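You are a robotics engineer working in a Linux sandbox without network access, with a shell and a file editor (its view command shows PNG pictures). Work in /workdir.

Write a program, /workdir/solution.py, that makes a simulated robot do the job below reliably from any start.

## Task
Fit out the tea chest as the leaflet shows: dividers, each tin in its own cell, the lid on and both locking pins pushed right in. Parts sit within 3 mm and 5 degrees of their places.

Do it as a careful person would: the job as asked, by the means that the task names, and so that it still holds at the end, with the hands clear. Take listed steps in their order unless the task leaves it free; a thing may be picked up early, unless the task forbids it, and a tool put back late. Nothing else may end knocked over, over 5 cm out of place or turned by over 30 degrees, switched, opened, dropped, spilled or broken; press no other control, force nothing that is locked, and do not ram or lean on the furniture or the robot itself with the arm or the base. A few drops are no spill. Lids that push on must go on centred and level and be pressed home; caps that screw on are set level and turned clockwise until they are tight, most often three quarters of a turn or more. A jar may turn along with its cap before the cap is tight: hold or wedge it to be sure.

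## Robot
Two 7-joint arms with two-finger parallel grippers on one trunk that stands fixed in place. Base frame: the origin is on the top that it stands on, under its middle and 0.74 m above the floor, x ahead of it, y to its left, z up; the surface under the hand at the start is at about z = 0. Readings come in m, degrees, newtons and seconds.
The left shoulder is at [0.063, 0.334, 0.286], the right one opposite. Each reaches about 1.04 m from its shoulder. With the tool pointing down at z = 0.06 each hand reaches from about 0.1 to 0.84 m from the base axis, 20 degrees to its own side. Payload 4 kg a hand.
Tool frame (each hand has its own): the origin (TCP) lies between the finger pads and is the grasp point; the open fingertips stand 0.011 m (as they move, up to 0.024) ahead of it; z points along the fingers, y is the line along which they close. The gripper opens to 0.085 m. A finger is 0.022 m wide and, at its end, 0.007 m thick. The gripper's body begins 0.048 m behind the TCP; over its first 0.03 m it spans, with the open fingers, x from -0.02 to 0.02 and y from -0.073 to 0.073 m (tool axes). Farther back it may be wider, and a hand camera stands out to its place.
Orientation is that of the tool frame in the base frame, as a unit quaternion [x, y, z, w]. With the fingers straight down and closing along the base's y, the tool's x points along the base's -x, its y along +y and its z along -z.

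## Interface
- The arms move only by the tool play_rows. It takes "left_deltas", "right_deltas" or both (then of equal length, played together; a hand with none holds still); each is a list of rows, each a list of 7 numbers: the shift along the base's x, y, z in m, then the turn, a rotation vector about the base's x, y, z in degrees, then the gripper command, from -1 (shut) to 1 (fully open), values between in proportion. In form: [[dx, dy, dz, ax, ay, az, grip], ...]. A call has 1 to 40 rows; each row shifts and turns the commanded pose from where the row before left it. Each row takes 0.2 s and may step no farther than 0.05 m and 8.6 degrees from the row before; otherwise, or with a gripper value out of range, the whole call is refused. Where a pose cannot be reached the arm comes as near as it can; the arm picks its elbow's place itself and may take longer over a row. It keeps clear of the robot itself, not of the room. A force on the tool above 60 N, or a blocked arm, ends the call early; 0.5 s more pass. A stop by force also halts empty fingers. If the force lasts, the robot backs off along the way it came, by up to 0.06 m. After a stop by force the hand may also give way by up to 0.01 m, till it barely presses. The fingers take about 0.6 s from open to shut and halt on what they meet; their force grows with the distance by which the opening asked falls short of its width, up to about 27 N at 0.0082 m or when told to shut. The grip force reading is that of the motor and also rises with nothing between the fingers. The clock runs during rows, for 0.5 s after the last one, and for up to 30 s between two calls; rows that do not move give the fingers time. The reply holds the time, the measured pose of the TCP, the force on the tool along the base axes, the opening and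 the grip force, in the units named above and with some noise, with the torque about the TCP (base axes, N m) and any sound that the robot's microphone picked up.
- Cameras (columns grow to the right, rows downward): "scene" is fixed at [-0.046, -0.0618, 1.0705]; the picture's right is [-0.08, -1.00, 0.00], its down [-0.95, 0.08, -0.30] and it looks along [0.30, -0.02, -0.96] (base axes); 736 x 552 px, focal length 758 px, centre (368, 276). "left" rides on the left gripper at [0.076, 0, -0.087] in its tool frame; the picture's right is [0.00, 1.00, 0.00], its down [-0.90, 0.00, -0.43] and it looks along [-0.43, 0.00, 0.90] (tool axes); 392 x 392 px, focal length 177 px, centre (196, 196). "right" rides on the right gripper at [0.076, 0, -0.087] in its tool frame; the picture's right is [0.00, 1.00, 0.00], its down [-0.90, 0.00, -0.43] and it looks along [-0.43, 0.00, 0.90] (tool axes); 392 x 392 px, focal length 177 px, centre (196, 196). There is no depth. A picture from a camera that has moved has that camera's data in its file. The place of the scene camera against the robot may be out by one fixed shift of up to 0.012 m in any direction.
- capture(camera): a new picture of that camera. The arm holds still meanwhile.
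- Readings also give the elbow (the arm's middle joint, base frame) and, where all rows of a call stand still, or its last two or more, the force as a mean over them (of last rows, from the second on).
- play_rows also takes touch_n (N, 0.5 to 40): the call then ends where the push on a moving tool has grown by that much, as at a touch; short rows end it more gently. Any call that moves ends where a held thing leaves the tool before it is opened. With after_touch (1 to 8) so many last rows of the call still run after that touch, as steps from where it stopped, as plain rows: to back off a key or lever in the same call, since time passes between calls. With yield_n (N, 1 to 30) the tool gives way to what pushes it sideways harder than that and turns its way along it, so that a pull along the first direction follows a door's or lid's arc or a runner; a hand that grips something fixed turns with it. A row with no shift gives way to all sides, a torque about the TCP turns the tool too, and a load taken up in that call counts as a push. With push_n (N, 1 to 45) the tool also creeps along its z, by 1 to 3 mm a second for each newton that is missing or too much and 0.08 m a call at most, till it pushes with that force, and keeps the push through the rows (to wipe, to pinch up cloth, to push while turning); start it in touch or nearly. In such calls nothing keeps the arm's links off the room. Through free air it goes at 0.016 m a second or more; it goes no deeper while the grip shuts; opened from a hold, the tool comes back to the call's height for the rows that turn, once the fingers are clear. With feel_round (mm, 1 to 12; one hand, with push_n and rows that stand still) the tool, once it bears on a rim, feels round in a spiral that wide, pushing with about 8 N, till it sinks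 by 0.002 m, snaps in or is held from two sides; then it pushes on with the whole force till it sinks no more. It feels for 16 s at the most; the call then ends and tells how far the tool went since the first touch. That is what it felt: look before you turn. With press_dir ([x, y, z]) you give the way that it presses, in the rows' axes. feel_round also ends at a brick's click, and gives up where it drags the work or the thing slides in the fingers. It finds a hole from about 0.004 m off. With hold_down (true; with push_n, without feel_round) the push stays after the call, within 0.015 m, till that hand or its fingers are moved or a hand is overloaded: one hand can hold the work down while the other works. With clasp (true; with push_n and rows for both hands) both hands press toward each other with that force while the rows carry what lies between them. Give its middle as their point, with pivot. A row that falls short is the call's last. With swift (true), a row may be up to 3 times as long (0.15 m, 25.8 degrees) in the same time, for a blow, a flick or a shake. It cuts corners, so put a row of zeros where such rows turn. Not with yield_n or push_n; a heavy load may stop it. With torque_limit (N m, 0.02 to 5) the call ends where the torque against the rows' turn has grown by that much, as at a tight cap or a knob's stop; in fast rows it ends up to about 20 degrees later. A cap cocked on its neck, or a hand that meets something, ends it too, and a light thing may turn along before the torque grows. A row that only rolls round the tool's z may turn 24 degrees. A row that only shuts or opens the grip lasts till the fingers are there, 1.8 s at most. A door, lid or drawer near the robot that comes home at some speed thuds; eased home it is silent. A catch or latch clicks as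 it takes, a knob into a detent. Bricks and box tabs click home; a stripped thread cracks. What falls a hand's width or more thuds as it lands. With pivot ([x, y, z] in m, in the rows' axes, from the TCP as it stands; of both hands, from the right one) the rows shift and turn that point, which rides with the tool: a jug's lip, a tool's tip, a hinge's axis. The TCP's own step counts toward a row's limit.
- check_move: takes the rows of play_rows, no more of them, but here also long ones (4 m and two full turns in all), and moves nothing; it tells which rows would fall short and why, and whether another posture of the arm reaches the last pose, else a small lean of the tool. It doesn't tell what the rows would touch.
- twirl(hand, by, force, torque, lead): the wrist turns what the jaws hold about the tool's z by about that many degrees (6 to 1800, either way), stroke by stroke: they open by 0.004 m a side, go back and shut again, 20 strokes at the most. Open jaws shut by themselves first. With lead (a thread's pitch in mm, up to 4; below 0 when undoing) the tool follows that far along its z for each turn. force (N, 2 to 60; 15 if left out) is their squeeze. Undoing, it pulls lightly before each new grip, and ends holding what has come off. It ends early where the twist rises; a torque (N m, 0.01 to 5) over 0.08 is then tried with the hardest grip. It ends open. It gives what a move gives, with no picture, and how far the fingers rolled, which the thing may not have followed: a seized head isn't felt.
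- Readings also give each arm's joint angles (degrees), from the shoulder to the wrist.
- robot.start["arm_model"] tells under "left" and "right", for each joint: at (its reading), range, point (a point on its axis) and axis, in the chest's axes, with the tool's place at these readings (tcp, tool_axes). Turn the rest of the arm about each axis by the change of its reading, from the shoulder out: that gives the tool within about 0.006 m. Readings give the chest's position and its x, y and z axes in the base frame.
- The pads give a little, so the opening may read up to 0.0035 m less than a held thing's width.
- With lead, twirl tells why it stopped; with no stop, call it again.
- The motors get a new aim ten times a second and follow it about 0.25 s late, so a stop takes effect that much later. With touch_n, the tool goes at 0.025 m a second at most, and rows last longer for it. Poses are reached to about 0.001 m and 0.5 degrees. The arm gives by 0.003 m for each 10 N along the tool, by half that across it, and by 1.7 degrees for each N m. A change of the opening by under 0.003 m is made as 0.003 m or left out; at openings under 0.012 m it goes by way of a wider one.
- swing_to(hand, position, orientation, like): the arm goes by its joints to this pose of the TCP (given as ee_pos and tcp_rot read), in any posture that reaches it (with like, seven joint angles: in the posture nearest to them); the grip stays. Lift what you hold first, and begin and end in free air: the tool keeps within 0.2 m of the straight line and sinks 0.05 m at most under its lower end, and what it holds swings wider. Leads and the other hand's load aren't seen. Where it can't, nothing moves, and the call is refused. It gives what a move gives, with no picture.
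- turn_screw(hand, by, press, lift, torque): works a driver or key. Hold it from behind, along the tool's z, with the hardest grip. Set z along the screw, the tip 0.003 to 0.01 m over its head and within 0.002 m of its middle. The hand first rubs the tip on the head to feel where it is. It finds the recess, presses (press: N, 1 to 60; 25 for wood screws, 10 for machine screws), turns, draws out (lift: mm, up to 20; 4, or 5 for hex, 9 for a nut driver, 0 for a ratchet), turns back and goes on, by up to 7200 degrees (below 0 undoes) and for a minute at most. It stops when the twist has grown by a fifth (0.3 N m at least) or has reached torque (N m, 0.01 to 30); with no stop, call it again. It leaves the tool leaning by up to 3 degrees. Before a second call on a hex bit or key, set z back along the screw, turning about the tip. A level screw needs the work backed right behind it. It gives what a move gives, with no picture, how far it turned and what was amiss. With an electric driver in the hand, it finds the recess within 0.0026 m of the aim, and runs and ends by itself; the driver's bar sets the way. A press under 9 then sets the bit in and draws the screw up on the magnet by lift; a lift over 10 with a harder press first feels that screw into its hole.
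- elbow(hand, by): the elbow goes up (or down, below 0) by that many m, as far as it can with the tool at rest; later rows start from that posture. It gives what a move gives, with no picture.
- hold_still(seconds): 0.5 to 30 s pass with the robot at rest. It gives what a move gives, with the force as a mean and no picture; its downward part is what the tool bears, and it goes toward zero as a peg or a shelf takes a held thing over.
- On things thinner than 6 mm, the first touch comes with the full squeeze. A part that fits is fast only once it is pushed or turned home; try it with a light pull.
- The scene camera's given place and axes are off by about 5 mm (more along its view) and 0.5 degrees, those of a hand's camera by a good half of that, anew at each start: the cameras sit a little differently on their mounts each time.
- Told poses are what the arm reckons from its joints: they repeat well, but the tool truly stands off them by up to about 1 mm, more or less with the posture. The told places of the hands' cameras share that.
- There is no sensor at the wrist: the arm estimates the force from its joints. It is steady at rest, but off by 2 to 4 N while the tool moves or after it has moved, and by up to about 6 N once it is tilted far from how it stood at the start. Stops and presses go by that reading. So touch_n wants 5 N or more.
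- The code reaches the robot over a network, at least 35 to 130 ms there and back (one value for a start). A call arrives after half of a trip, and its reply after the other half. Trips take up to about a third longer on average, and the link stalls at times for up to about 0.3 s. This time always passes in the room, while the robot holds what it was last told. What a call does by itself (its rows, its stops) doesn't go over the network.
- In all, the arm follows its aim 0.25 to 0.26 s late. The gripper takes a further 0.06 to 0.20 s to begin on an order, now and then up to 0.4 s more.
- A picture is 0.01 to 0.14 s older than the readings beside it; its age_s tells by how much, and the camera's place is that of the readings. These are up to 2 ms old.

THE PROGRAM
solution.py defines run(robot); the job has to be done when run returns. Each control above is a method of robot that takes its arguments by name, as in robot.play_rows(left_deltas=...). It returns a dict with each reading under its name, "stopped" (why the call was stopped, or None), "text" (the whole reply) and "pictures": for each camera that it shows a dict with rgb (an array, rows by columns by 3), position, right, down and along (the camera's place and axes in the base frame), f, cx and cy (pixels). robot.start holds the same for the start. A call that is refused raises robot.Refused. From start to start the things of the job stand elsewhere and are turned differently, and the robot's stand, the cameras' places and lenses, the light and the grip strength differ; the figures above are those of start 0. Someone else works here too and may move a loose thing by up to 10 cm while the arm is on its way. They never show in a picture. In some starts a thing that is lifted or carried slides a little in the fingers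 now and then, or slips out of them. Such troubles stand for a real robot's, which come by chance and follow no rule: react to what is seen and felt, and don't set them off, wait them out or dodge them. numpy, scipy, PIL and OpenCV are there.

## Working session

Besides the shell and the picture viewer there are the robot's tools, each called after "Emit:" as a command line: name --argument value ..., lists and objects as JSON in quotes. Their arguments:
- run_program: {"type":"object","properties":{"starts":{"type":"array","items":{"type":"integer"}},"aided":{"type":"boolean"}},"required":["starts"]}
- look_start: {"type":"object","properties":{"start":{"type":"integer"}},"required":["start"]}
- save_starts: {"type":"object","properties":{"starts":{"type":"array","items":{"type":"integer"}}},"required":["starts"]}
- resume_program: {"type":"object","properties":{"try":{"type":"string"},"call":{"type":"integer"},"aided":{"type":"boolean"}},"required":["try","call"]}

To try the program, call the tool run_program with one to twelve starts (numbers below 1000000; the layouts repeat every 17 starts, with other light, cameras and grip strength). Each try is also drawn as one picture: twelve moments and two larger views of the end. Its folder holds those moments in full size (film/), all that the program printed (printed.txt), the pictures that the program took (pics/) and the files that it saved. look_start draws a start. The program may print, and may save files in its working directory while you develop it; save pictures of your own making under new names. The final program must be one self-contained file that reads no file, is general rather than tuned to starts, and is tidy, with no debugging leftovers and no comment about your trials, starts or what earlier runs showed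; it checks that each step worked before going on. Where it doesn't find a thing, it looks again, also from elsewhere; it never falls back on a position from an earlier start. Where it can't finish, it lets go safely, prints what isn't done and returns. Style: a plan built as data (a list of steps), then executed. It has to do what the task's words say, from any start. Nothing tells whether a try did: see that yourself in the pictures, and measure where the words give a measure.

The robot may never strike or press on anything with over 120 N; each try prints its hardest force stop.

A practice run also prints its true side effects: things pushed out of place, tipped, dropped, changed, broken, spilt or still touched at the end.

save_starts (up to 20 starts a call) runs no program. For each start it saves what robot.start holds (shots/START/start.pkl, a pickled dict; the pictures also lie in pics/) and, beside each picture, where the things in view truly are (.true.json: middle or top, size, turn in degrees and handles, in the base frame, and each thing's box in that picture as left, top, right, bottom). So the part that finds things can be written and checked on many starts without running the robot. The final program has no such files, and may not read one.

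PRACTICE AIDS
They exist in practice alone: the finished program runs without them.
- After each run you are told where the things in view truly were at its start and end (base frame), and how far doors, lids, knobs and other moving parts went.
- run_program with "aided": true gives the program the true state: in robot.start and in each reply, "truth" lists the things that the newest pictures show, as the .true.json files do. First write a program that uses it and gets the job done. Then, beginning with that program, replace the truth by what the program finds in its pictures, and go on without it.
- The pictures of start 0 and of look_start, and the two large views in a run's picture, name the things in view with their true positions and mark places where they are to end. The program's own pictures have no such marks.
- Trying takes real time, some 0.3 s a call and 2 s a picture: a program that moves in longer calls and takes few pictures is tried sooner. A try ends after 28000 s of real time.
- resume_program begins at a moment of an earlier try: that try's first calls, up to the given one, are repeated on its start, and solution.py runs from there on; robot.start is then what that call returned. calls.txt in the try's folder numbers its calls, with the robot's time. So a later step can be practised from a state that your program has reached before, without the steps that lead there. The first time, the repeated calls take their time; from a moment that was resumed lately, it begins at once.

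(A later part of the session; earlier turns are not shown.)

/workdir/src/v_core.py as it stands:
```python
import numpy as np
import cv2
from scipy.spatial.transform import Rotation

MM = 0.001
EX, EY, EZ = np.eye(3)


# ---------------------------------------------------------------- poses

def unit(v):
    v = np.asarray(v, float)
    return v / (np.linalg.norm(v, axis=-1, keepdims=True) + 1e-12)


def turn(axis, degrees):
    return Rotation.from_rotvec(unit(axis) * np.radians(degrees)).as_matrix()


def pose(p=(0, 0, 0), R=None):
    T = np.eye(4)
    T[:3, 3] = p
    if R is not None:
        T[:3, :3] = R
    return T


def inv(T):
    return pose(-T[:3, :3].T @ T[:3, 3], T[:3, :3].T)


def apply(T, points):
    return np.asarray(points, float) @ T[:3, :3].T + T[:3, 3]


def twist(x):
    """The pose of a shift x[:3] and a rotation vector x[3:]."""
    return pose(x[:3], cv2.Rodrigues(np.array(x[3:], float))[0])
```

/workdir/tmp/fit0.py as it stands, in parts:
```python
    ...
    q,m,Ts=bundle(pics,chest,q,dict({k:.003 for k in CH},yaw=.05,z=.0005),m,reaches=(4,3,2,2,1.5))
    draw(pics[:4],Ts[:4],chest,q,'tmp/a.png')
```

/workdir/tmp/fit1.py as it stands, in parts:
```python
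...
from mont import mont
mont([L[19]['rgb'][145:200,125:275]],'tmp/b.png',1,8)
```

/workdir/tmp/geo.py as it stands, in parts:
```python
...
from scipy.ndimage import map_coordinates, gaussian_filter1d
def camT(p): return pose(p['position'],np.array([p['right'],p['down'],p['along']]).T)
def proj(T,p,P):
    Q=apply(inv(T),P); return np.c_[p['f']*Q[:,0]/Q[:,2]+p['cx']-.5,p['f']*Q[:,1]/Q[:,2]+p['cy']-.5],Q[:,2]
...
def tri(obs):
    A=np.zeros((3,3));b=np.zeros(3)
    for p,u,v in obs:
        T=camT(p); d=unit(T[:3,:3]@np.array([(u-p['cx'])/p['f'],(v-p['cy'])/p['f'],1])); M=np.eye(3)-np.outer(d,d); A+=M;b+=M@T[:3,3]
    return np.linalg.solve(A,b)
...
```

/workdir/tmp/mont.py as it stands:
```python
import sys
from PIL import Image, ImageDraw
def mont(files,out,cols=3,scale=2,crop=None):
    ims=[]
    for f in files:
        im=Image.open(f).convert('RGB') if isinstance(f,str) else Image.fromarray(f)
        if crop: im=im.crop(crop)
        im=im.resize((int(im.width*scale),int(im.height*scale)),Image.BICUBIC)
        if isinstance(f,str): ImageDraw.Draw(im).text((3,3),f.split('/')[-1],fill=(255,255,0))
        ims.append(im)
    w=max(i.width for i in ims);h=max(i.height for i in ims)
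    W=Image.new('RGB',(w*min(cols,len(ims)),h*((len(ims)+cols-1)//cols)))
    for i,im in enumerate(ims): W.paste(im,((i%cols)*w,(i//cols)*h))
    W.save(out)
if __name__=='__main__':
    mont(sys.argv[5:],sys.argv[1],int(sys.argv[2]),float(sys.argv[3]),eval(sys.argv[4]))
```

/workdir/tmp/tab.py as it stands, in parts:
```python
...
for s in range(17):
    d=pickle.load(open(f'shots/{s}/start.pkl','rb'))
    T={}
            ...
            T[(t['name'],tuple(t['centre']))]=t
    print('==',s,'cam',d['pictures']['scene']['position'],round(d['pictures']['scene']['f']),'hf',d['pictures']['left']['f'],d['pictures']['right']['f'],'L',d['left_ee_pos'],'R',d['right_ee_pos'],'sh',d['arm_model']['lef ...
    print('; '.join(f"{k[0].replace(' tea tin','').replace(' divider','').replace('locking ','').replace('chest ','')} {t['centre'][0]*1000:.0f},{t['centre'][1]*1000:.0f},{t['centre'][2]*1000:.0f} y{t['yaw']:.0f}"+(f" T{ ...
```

```bash
cd /workdir; cut -c1-170 runs/003_start0/printed.txt | sed 's/ F \[[^]]*\]//; s/ gap.*//' | head -52
```

```text
left go [0.45 0.   0.36] err [-0.2  0.5 -0.1] 0.26 q [32.4, 28.5, -14.6, 60.0, 7.0, 92.1, 135.0] t 1.6
left go [ 0.2  -0.1   0.25] err [ 0.1  0.7 -0.6] 0.16 q [70.7, 22.5, -1.6, 89.2, 0.8, 68.6, 17.5] t 4.6
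grip 0.085 0.0851 0.1 6.0
grip 0.06 0.0604 0.0 7.6
grip 0.047 0.0472 0.0 9.3
grip 0.037 0.0373 0.0 11.2
grip 0.02 0.0205 0.0 12.9
grip 0.012 0.0125 0.2 14.5
grip 0.005 0.0043 0.1 16.3
grip 0 0.0 21.9 18.0
grip 0.085 0.0851 0.0 20.0
left go [ 0.2  -0.05  0.5 ] err [-0.2  0.7 -0.5] 0.16 q [67.7, 15.7, -3.0, 52.3, 1.0, 112.1, 19.7] t 22.1
left go [ 0.15 -0.2   0.6 ] err [ 0.2 -0.3 -1.8] 0.16 q [84.3, -8.7, 13.9, 117.6, -131.9, 26.2, 137.3] t 26.3
left go [ 0.15 -0.2   0.6 ] err [ 0.1  0.7 -0.6] 0.3 q [-44.4, -45.3, -52.9, 116.0, -124.6, 88.7, 175.5] t 31.1
left go [ 0.15 -0.2   0.6 ] err [0.1 0.1 0. ] 0.0 q [-28.9, -30.7, -58.6, 115.9, -119.4, 68.3, 98.6] t 34.3
grip 0.047 0.0472 0.1 36.1
grip 0.02 0.0201 0.1 37.9
grip 0 0.0 20.3 40.0
grip 0.085 0.0851 0.0 42.0
left go [ 0.25 -0.1   0.3 ] err [ 0.2  0.2 -0.6] 0.23 q [-74.8, -46.4, -90.9, 77.8, -46.9, 97.6, 65.4] t 45.0
left go [ 0.28 -0.12  0.15] err [-0.4 -1.  -0.6] 0.23 q [-80.1, -57.3, -101.2, 87.4, -56.5, 81.9, 71.9] t 47.1
left go [ 0.26 -0.12  0.15] err [-1.  -0.8 -1.3] 0.16 q [-78.7, -52.4, -107.8, 89.5, -51.1, 76.2, -22.7] t 50.5
left go [ 0.28 -0.15  0.15] err [-0.5 -0.4 -1.2] 0.41 q [-80.4, -63.2, -95.8, 81.2, -62.3, 88.9, -110.4] t 53.6
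left go [ 0.28 -0.12  0.2 ] err [ -0.7 -17.1 -30.4] 105.29 q [-83.3, -81.9, -63.2, 82.8, -84.6, 117.4, -175.4] t 56.6
left go [0.355 0.06  0.16 ] err [ -0.7 -16.9 -30.1] 105.52 q [-89.9, -77.6, -76.2, 96.2, -61.2, 99.3, -152.6] t 58.3
left go [0.355 0.2   0.16 ] err [ -1.  -16.8 -30.3] 105.29 q [-103.7, -65.4, -76.1, 121.8, -62.3, 88.3, -116.6] t 59.9
left go [0.4  0.2  0.16] err [-10.8 -15.8 -30.4] 126.92 q [-115.8, -87.4, -57.4, 116.7, -71.8, 117.3, -175.4] t 62.7
left go [0.355 0.39  0.1  ] err [  32.8 -202.2   28.6] 145.0 q [-116.6, -87.0, -57.9, 117.0, -71.4, 117.4, -175.3] t 63.5
left go [0.355 0.35  0.05 ] err [  31.5 -180.1   54.2] 145.25 q [-116.3, -88.2, -61.8, 119.8, -76.7, 118.0, -175.5] t 64.6
left go [0.355 0.35  0.25 ] err [  31.7 -179.9   54.6] 145.09 q [-83.5, -60.3, -45.6, 119.9, -59.9, 84.3, -102.4] t 67.6
left go [0.42 0.06 0.14] err [  32.3 -178.9   55.2] 145.07 q [-85.6, -83.1, -63.9, 85.2, -81.7, 87.4, -149.5] t 70.5
left go [0.3  0.08 0.13] err [ 123.1 -194.2   63. ] 80.29 q [-89.6, -91.8, -48.6, 76.7, -84.2, 105.8, -175.5] t 72.3
left go [0.3  0.08 0.25] err [ 122.8 -194.1   63.1] 80.18 q [-93.2, -59.6, -70.3, 88.8, -87.7, 100.7, -70.4] t 75.4
right go [ 0.4  -0.36  0.15] err [-1.1 -0.6  0.3] 0.2 q [16.7, 18.0, 27.9, 120.1, -12.1, 44.6, -71.4] t 78.5
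right go [ 0.404 -0.388  0.06 ] err [-1.  -1.1  0.3] 0.16 q [5.5, 30.5, 20.9, 124.4, -22.1, 28.7, -57.7] t 79.7
right go [ 0.404 -0.388  0.15 ] err [-0.7 -0.9  0.3] 0.26 q [-9.1, 18.0, 0.7, 118.0, 0.0, 44.0, 9.9] t 82.7
right go [ 0.404 -0.36   0.08 ] err [-0.1 -0.6  0.5] 0.21 q [-4.0, 31.7, 0.8, 113.6, 0.6, 44.8, 4.2] t 83.7
right go [ 0.404 -0.36   0.15 ] err [-0.5 -1.2  0.3] 0.16 q [-25.5, 19.8, -25.5, 118.0, 11.9, 44.5, 82.8] t 86.7
right go [ 0.43  -0.3    0.045] err [-0.4 -0.9  0.3] 0.41 q [14.3, 38.1, -7.7, 116.1, 37.6, 40.3, 37.0] t 88.2
right go [ 0.43 -0.3   0.15] err [-0.2 -0.5  0.8] 0.28 q [-15.3, 22.8, -26.1, 113.4, 13.9, 46.6, 71.5] t 89.6
right go [ 0.33 -0.27  0.13] err [ 0.4 -0.7 -0.5] 0.31 q [1.9, 14.0, 8.1, 133.9, -28.9, 37.4, -60.1] t 94.8
right go [ 0.36 -0.12  0.15] err [ -4.4 -25.2  -3.2] 14.82 q [73.0, 23.1, 55.2, 121.9, -28.7, 45.7, -165.4] t 97.6
right go [ 0.3  -0.12  0.15] err [ -4.9 -25.3  -3.8] 14.87 q [61.6, 14.5, 31.6, 126.9, -14.8, 42.6, -95.0] t 100.7
right go [ 0.3  -0.12  0.15] err [ -4.3 -25.2  -2.9] 14.82 q [47.9, 14.6, 11.6, 124.4, -3.5, 43.9, -19.5] t 103.7
right go [ 0.3  -0.15  0.15] err [ -4.3 -25.4  -3.4] 15.07 q [33.1, 10.8, -3.5, 130.0, 5.6, 38.5, 63.8] t 106.8
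right go [ 0.35 -0.3   0.3 ] err [ -3.8 -25.5  -3.2] 14.5 q [16.8, -0.6, 14.2, 109.2, 2.0, 73.3, 10.9] t 109.8
right go [ 0.35 -0.58  0.35] err [ -4.1 -24.   -3.5] 14.72 q [-10.4, 13.0, 40.5, 87.2, -5.7, 82.6, 65.3] t 112.7
grip 0.025 0.0248 0.0 115.6
left go [ 0.2135 -0.365   0.2   ] err [159.3  -2.2  82.3] 116.49 q [-123.9, -67.5, -98.0, 3.5, -107.7, 98.4, -84.4] t 118.2
left go [ 0.2135 -0.365   0.09  ] err [160.   -2.4  83.2] 116.29 q [-110.7, -74.1, -95.9, 34.2, -105.6, 95.5, -63.6] t 119.6
left go [ 0.2135 -0.365   0.054 ] err [159.4  -2.9  82.5] 116.26 q [-109.4, -76.7, -96.6, 37.3, -106.0, 93.5, -60.6] t 121.2
grip 0 0.0 21.8 123.0
```

```bash
cd /workdir; python3 - <<'E'
import sys; sys.path.insert(0,'tmp')
from fit0 import *
from mont import mont
L=pickle.load(open('runs/003_start0/log.pkl','rb'))
print([(i,p['name']) for i,p in enumerate(L)])
br=lambda a:(255*(a/255.)**.6).astype(np.uint8)
ims=[]
for i in (8,9,10,12):
    p=L[i]; rd=p['rd']; T=pose(rd['left_ee_pos'],Rotation.from_quat(rd['left_tcp_rot']).as_matrix())
    # ortho view in the tool's plane facing the camera
    e=apply(inv(T),p['position']); ax=1 if abs(e[0])>abs(e[1]) else 0
    zs=np.arange(-.22,.04,.0004); ws=np.arange(-.11,.11,.0004)
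    Z,W=np.meshgrid(zs,ws); P=np.zeros((Z.size,3)); P[:,2]=Z.ravel(); P[:,ax]=W.ravel()
    uv,_=proj(camT(p),p,apply(T,P)); im=br(cv2.remap(p['rgb'],uv[:,0].reshape(Z.shape).astype('f4'),uv[:,1].reshape(Z.shape).astype('f4'),cv2.INTER_CUBIC))
    for k in range(0,len(zs),50): im[::4,k]=(255,0,0); cv2.putText(im,str(round(zs[k]*1000)),(k,12),0,.4,(255,255,0))
    for k in range(25,len(ws),50): im[k,::4]=(255,0,0); cv2.putText(im,str(round(ws[k]*1000)),(0,k),0,.4,(255,255,0))
    ims.append(im); print(e)
mont(ims,'tmp/a.png',2,1)
mont([br(L[i]['rgb'][170:]) for i in (0,2,3,4,5,7)],'tmp/b.png',3,1.3)
E
```

```text
[(0, 'own0.085'), (1, 'own0.06'), (2, 'own0.047'), (3, 'own0.037'), (4, 'own0.02'), (5, 'own0.012'), (6, 'own0.005'), (7, 'own0'), (8, 'side'), (9, 'side90'), (10, 'side0.047'), (11, 'side0.02'), (12, 'side0'), (13, 'chest'), (14, 'chest'), (15, 'chest'), (16, 'lid'), (17, 'lid'), (18, 'lid'), (19, 'lid'), (20, 'lid'), (21, 'tin'), (22, 'tin'), (23, 'pin'), (24, 'pin'), (25, 'pin'), (26, 'pin'), (27, 'chest'), (28, 'chest'), (29, 'chest'), (30, 'chest'), (31, 'chest'), (32, 'pre'), (33, 'held0'), (34, 'held1'), (35, 'held2'), (36, 'held3'), (37, 'in'), (38, 'after'), (39, 'end')]
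[ 0.47  0.2  -0.14]
[ 0.2  -0.47 -0.14]
[ 0.47  0.2  -0.14]
[ 0.47  0.2  -0.14]
```

View /workdir/tmp/a.png

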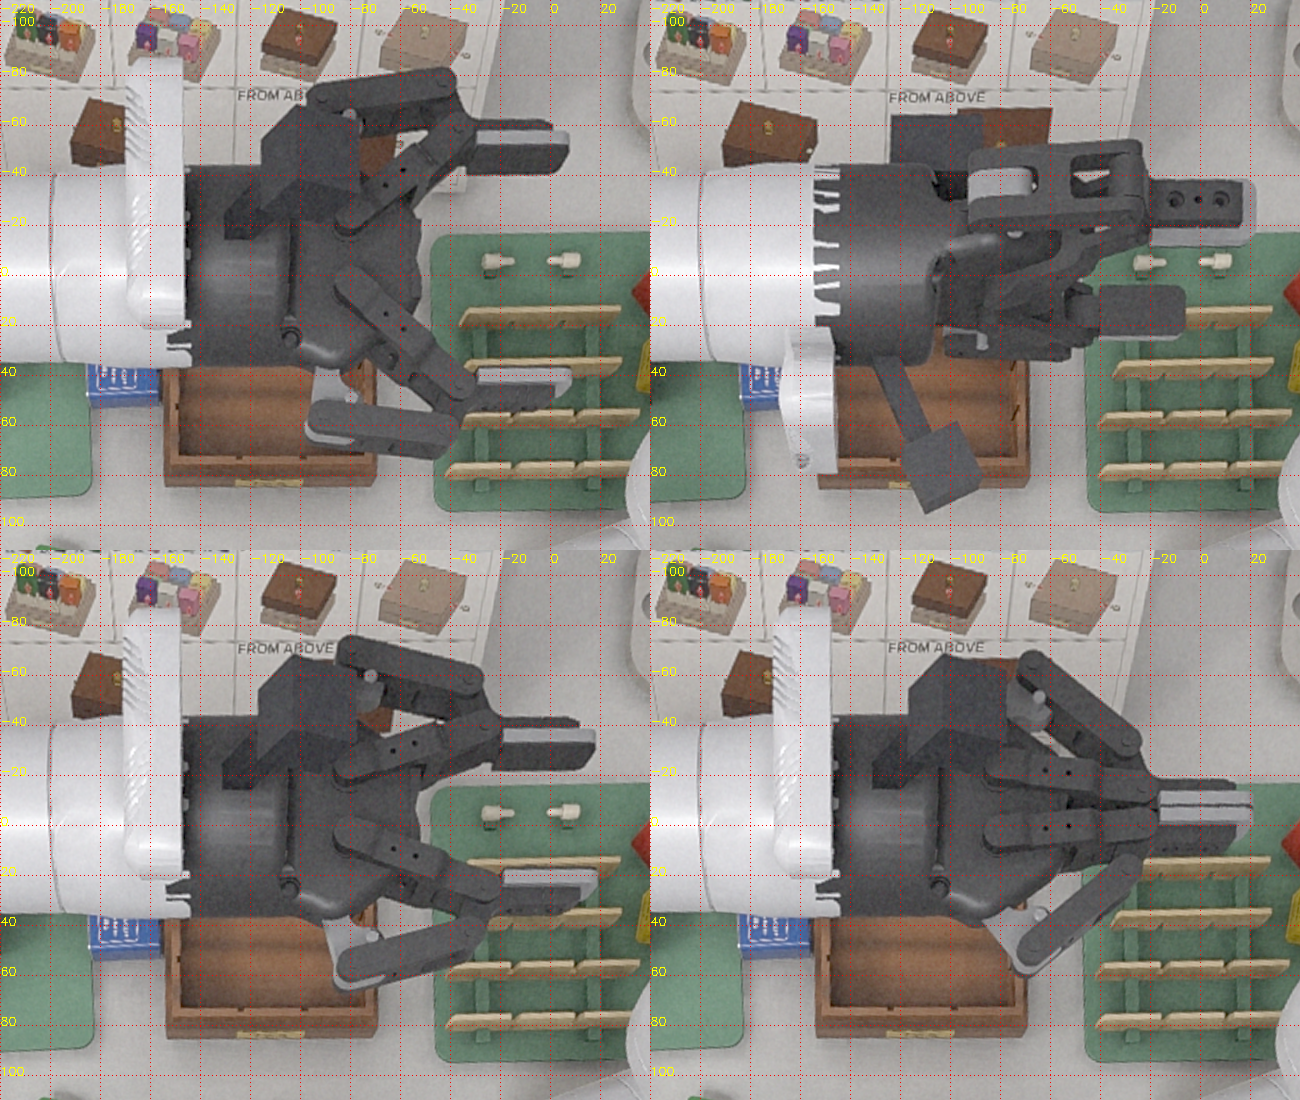

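View /workdir/tmp/b.png

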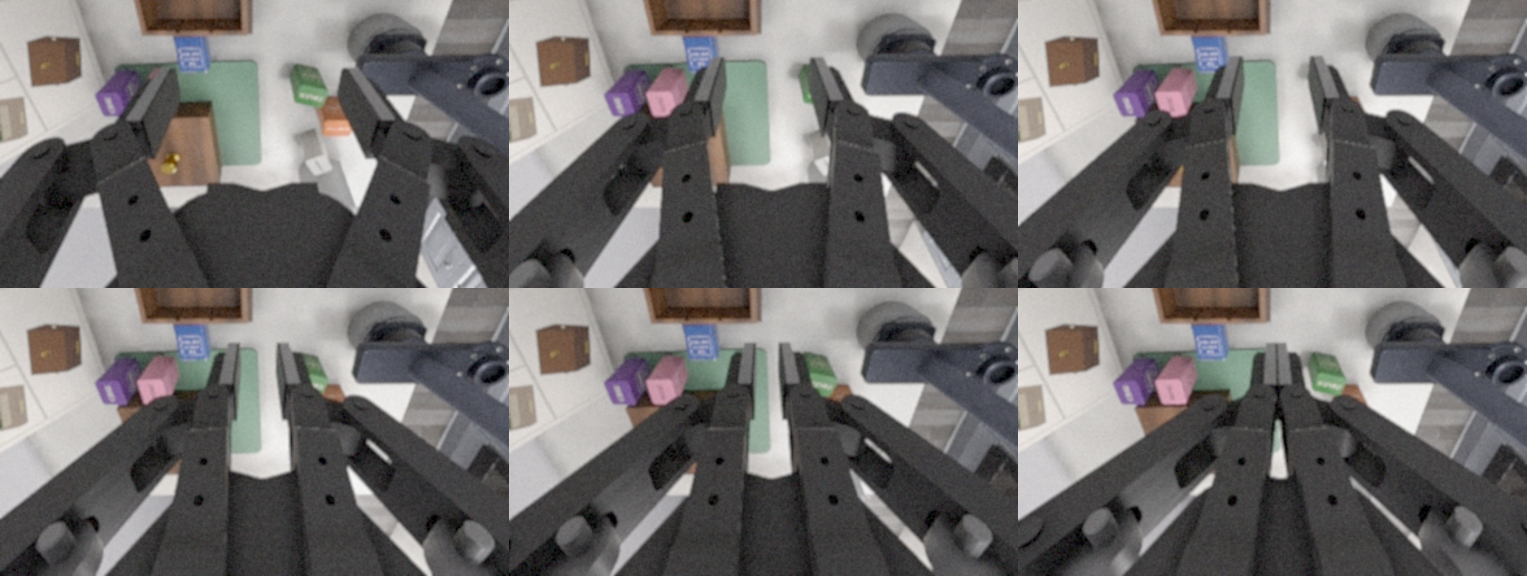

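```bash
cd /workdir
python3 - <<'E'
import sys; sys.path.insert(0,'tmp')
from fit0 import *
from mont import mont
ims=[]
for s in (1,4,5,8,9,13,14,15,16,10,2,6):
    d=pickle.load(open(f'shots/{s}/start.pkl','rb')); p=d['pictures']['scene']
    xs=np.arange(.9,-.2,-.0033); ys=np.arange(.8,-.9,-.0033); Y,Xx=np.meshgrid(ys,xs); P=np.c_[Xx.ravel(),Y.ravel(),0*Y.ravel()]
    uv,_=proj(camT(p),p,P); im=cv2.remap(p['rgb'],uv[:,0].reshape(Y.shape).astype('f4'),uv[:,1].reshape(Y.shape).astype('f4'),cv2.INTER_LINEAR)
    im=(255*(im/255.)**.8).astype(np.uint8)
    for v in np.arange(-.2,.9,.2): k=int((.9-v)/.0033); im[min(k,len(xs)-1),::4]=(255,0,0); cv2.putText(im,f'{v:.1f}',(0,k),0,.35,(255,255,0))
    for v in np.arange(-.8,.8,.2): k=int((.8-v)/.0033); im[::4,k]=(255,0,0); cv2.putText(im,f'{v:.1f}',(k,10),0,.35,(255,255,0))
    cv2.putText(im,str(s),(30,320),0,.7,(0,255,255),2); ims.append(im)
mont(ims,'tmp/a.png',3,1)
E
```

```text
(no output)
```

View /workdir/tmp/a.png

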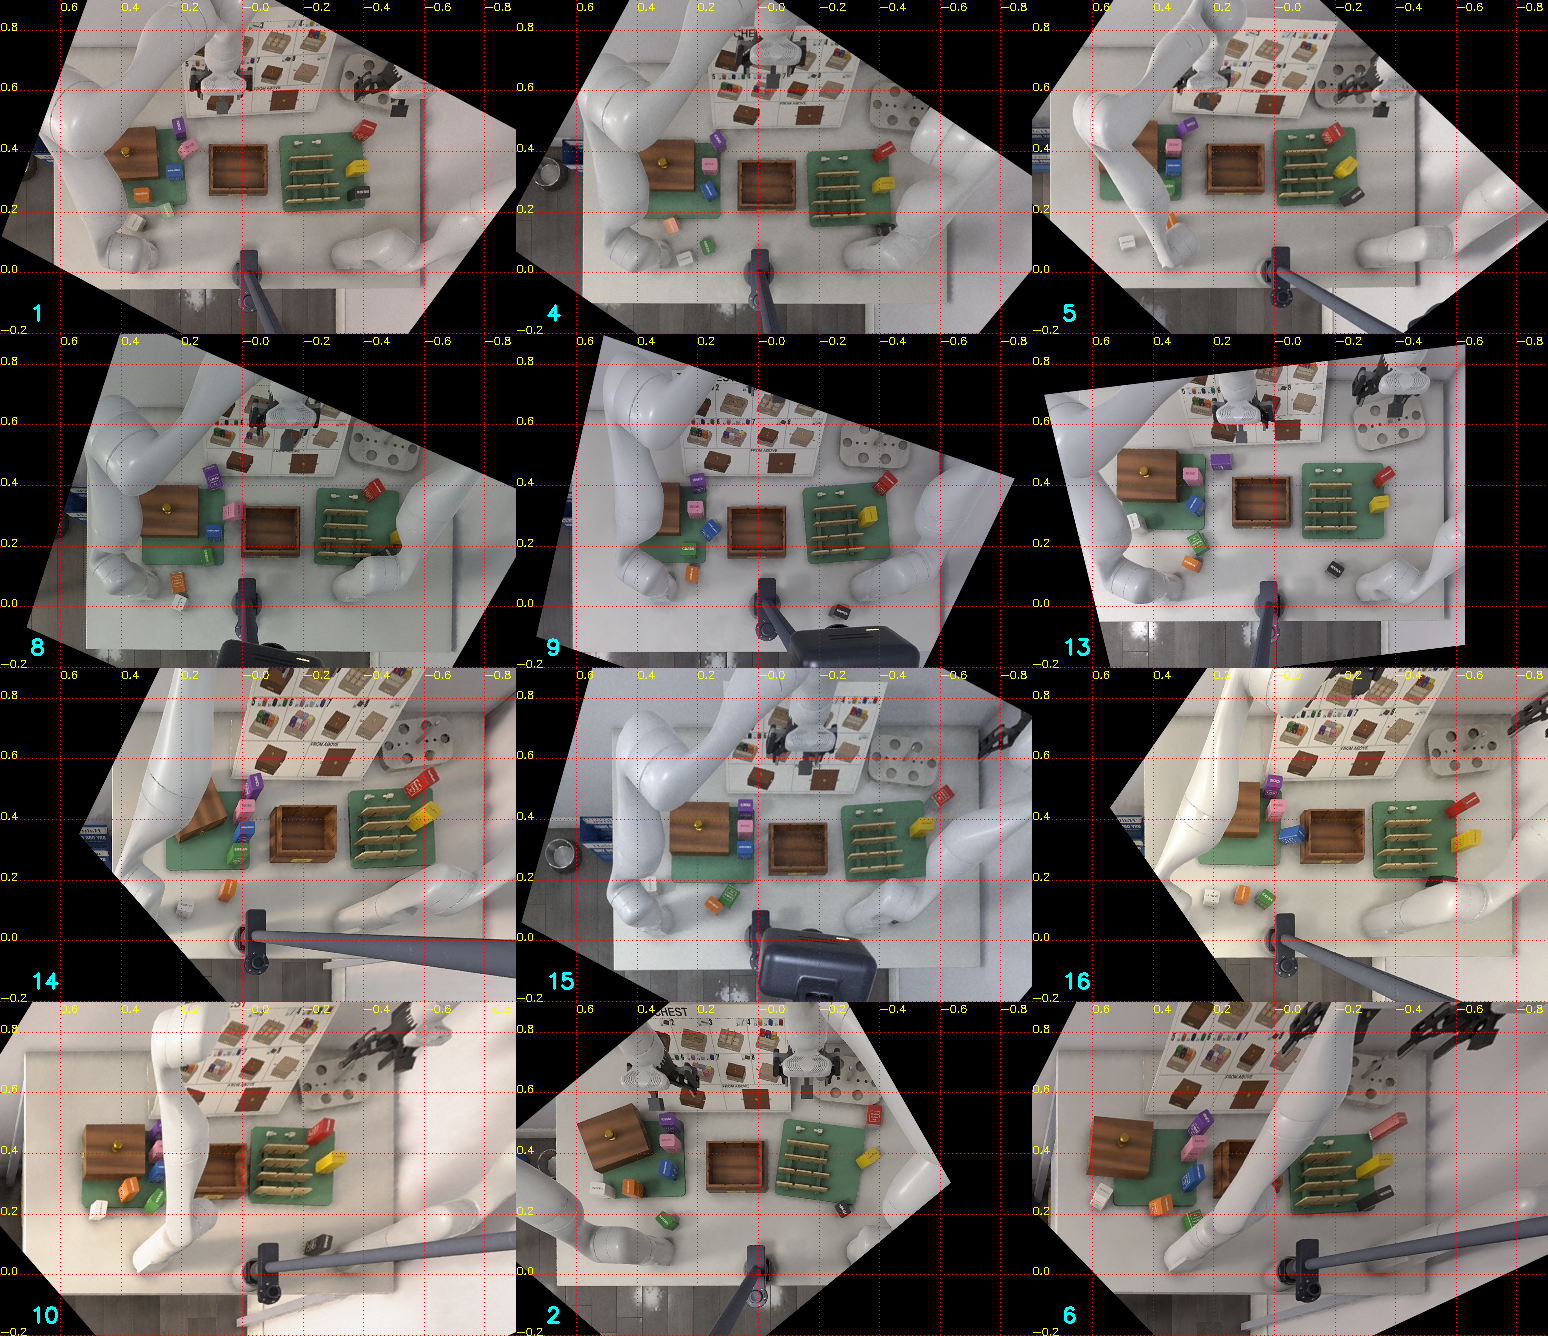

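```bash
cd /workdir
cat > src/k_kin.py <<'E'


# ---------------------------------------------------------------- kinematics

def spin(axis, angles):
    """Rotation matrices about one axis, for an array of angles in radians."""
    K = np.cross(np.eye(3), axis)
    a = np.asarray(angles)[..., None, None]
    return np.eye(3) + np.sin(a) * K + (1 - np.cos(a)) * (K @ K)


def euler_zyz(R, sign):
    return np.stack([np.arctan2(sign * R[..., 1, 2], sign * R[..., 0, 2]),
                     sign * np.arccos(np.clip(R[..., 2, 2], -1, 1)),
                     np.arctan2(sign * R[..., 2, 1], -sign * R[..., 2, 0])], -1)


class Chain:
    """Forward and inverse kinematics of one arm. Joint angles are in degrees."""

    def __init__(self, model, origin):
        self.limits = np.array(model["range"], float)
        self.axes = unit(model["axis"])
        self.points = np.array(model["point"]) + origin
        rotation = Rotation.from_matrix(np.array(model["tool_axes"]).T).as_matrix()
        self.tool = pose(np.array(model["tcp"]) + origin, rotation)
        self.tool, self.points, self.axes = self.forward(-np.array(model["at"]))
        self.signs = np.sign(self.axes[:, 1] + self.axes[:, 2])
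        self.shoulder = np.r_[self.points[0, :2], self.points[1, 2]]
        self.upper, self.fore = np.diff(self.points[[1, 3, 5], 2])
        self.hand = self.tool[2, 3] - self.points[5, 2]

    def forward(self, q):
        """The tool's pose and each joint's point and axis, for any array of postures."""
        q = np.radians(q)
        R = np.broadcast_to(np.eye(3), q.shape[:-1] + (3, 3))
        t = np.zeros(q.shape[:-1] + (3,))
        points, axes = [], []
        for j in range(7):
            points.append(R @ self.points[j] + t)
            axes.append(R @ self.axes[j])
            R = R @ spin(self.axes[j], q[..., j])
            t = points[-1] - R @ self.points[j]
        T = np.zeros(q.shape[:-1] + (4, 4))
        T[..., :3, :3] = R @ self.tool[:3, :3]
        T[..., :3, 3] = R @ self.tool[:3, 3] + t
        T[..., 3, 3] = 1
        return T, np.stack(points, -2), np.stack(axes, -2)

    def settle(self, q, T, steps=4):
        """The postures nearest to q that reach the poses T, and the distance left."""
        for _ in range(steps):
            now, points, axes = self.forward(q)
            D = T[..., :3, :3] @ np.swapaxes(now[..., :3, :3], -1, -2)
            angle = 0.5 * (D[..., [2, 0, 1], [1, 2, 0]] - D[..., [1, 2, 0], [2, 0, 1]])
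            error = np.concatenate([T[..., :3, 3] - now[..., :3, 3], 0.3 * angle], -1)
            Jt = np.concatenate([np.cross(axes, now[..., None, :3, 3] - points), 0.3 * axes], -1)
            gram = np.swapaxes(Jt, -1, -2) @ Jt + 1e-4 * np.eye(6)
            q = q + np.degrees(Jt @ np.linalg.solve(gram, error[..., None]))[..., 0]
        return q, np.linalg.norm(error, axis=-1)

    def postures(self, T, swivels):
        """Postures for the poses T: one for each elbow swivel and shoulder branch."""
        T = T[..., None, :, :]
        span = T[..., :3, 3] - self.hand * T[..., :3, 2] - self.shoulder
        d = np.clip(np.linalg.norm(span, axis=-1, keepdims=True), 0.15, self.upper + self.fore - 0.002)
        n = unit(span)
        along = (self.upper ** 2 - self.fore ** 2 + d ** 2) / (2 * d)
        up = unit(EZ - n * n[..., 2:])
        psi = np.radians(swivels)[:, None]
        elbow = along * n + np.sqrt(self.upper ** 2 - along ** 2) * (np.cos(psi) * up + np.sin(psi) * np.cross(n, up))
        z, fore = unit(elbow), unit(d * n - elbow)
        y = unit(np.cross(z, fore))
        upper = np.stack([np.cross(y, z), y, z], -1)
        bend = np.arccos(np.clip((z * fore).sum(-1), -1, 1))
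        wrist = np.swapaxes(upper @ spin(EY, bend), -1, -2) @ T[..., :3, :3] @ self.tool[:3, :3].T
        q = np.concatenate([np.concatenate([euler_zyz(upper, s), bend[..., None], euler_zyz(wrist, 1)], -1)
                            for s in (1, -1)], -2)
        return np.degrees(q) * self.signs

    def slack(self, q):
        """Degrees left to the nearest joint limit."""
        return np.minimum(q - self.limits[:, 0], self.limits[:, 1] - q).min(-1)
E
python3 - <<'E'
import sys,re; sys.path.insert(0,'tmp')
from geo import *
exec(open('src/k_kin.py').read())
np.set_printoptions(precision=3,suppress=True,linewidth=200)
d=pickle.load(open('shots/0/start.pkl','rb'))
C={h:Chain(d['arm_model'][h],np.array(d['chest position'])) for h in('left','right')}
for h,c in C.items(): print(c.signs,c.points.T,c.tool[:3],c.upper,c.fore,c.hand,sep='\n')
L=pickle.load(open('runs/003_start0/log.pkl','rb'))
for p in L[0:40:6]:
    for h in C:
        rd=p['rd']; T=C[h].forward(np.array(rd[h+'_joint angles']))[0]; print(h,(T[:3,3]-rd[h+'_ee_pos'])*1000,end=' ')
    print()
T=C['left'].forward(np.array(d['left_joint angles']))[0]
q=C['left'].postures(T,np.array([0,20.])); print(q); print(C['left'].settle(q,T))
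P=lambda s:pickle.load(open(f'shots/{s}/start.pkl','rb'))['pictures']['scene']
print('head',tri([(P(3),529,38),(P(10),637,43),(P(15),454,398),(P(8),468,445)]))
print('knee',tri([(P(3),539,120),(P(10),652,103)]),'foot',tri([(P(3),427,385),(P(10),502,308),(P(7),279,408),(P(14),415,418)]))
print('bracket',tri([(P(7),322,378),(P(14),381,386),(P(11),276,355)]))
E
```

```text
[-1.  1.  1.  1.  1.  1.  1.]
[[0.06  0.06  0.06  0.06  0.06  0.06  0.06 ]
 [0.33  0.335 0.342 0.335 0.329 0.329 0.329]
 [0.157 0.286 0.496 0.706 0.915 1.021 1.188]]
[[-1.    -0.    -0.     0.06 ]
 [ 0.    -1.     0.     0.329]
 [-0.     0.     1.     1.33 ]]
0.42072229659571697
0.31438974313916
0.30950004981494184
[ 1.  1. -1.  1. -1.  1. -1.]
[[ 0.06   0.06   0.06   0.06   0.06   0.06   0.06 ]
 [-0.33  -0.335 -0.342 -0.335 -0.329 -0.329 -0.329]
 [ 0.157  0.286  0.496  0.706  0.915  1.021  1.188]]
[[-1.    -0.     0.     0.06 ]
 [ 0.    -1.     0.    -0.329]
 [ 0.     0.     1.     1.33 ]]
0.4207771719487368
0.31433787043173145
0.30949998883071994
left [-0.152 -0.49  -0.464] right [-0.3   -0.048 -0.161] 
left [-0.152 -0.49  -0.364] right [-0.4   -0.148 -0.161] 
left [0.272 0.221 0.544] right [-0.4   -0.148 -0.061] 
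left [ 0.114  0.334 -0.251] right [-0.4   -0.048 -0.161] 
left [ 0.05  -0.249  0.123] right [-0.158 -0.316  0.173] 
left [-0.423 -0.309 -0.25 ] right [0.108 0.366 0.07 ] 
left [-0.226 -0.971 -0.301] right [-0.372  0.403 -0.673] 
[[  36.502   53.365    0.      29.411   -0.031   97.197  143.533]
 [  41.751   54.213   22.635   29.411  -18.417   98.125  149.29 ]
 [-143.498  -53.365 -180.      29.411   -0.031   97.197  143.533]
 [-138.249  -54.213 -157.365   29.411  -18.417   98.125  149.29 ]]
(array([[  36.377,   53.372,    0.003,   29.414,   -0.029,   97.191,  143.644],
       [  41.829,   53.574,   22.685,   30.068,  -18.298,   98.14 ,  149.447],
       [-145.7  ,  -53.235, -180.014,   29.689,   -0.017,   97.047,  145.709],
       [-140.423,  -54.011, -157.384,   29.091,  -18.376,   98.623,  151.341]]), array([0., 0., 0., 0.]))
head [-0.118 -0.014  0.819]
knee [-0.152 -0.031  0.709] foot [-0.001 -0.001  0.1  ]
bracket [0.066 0.002 0.116]
```

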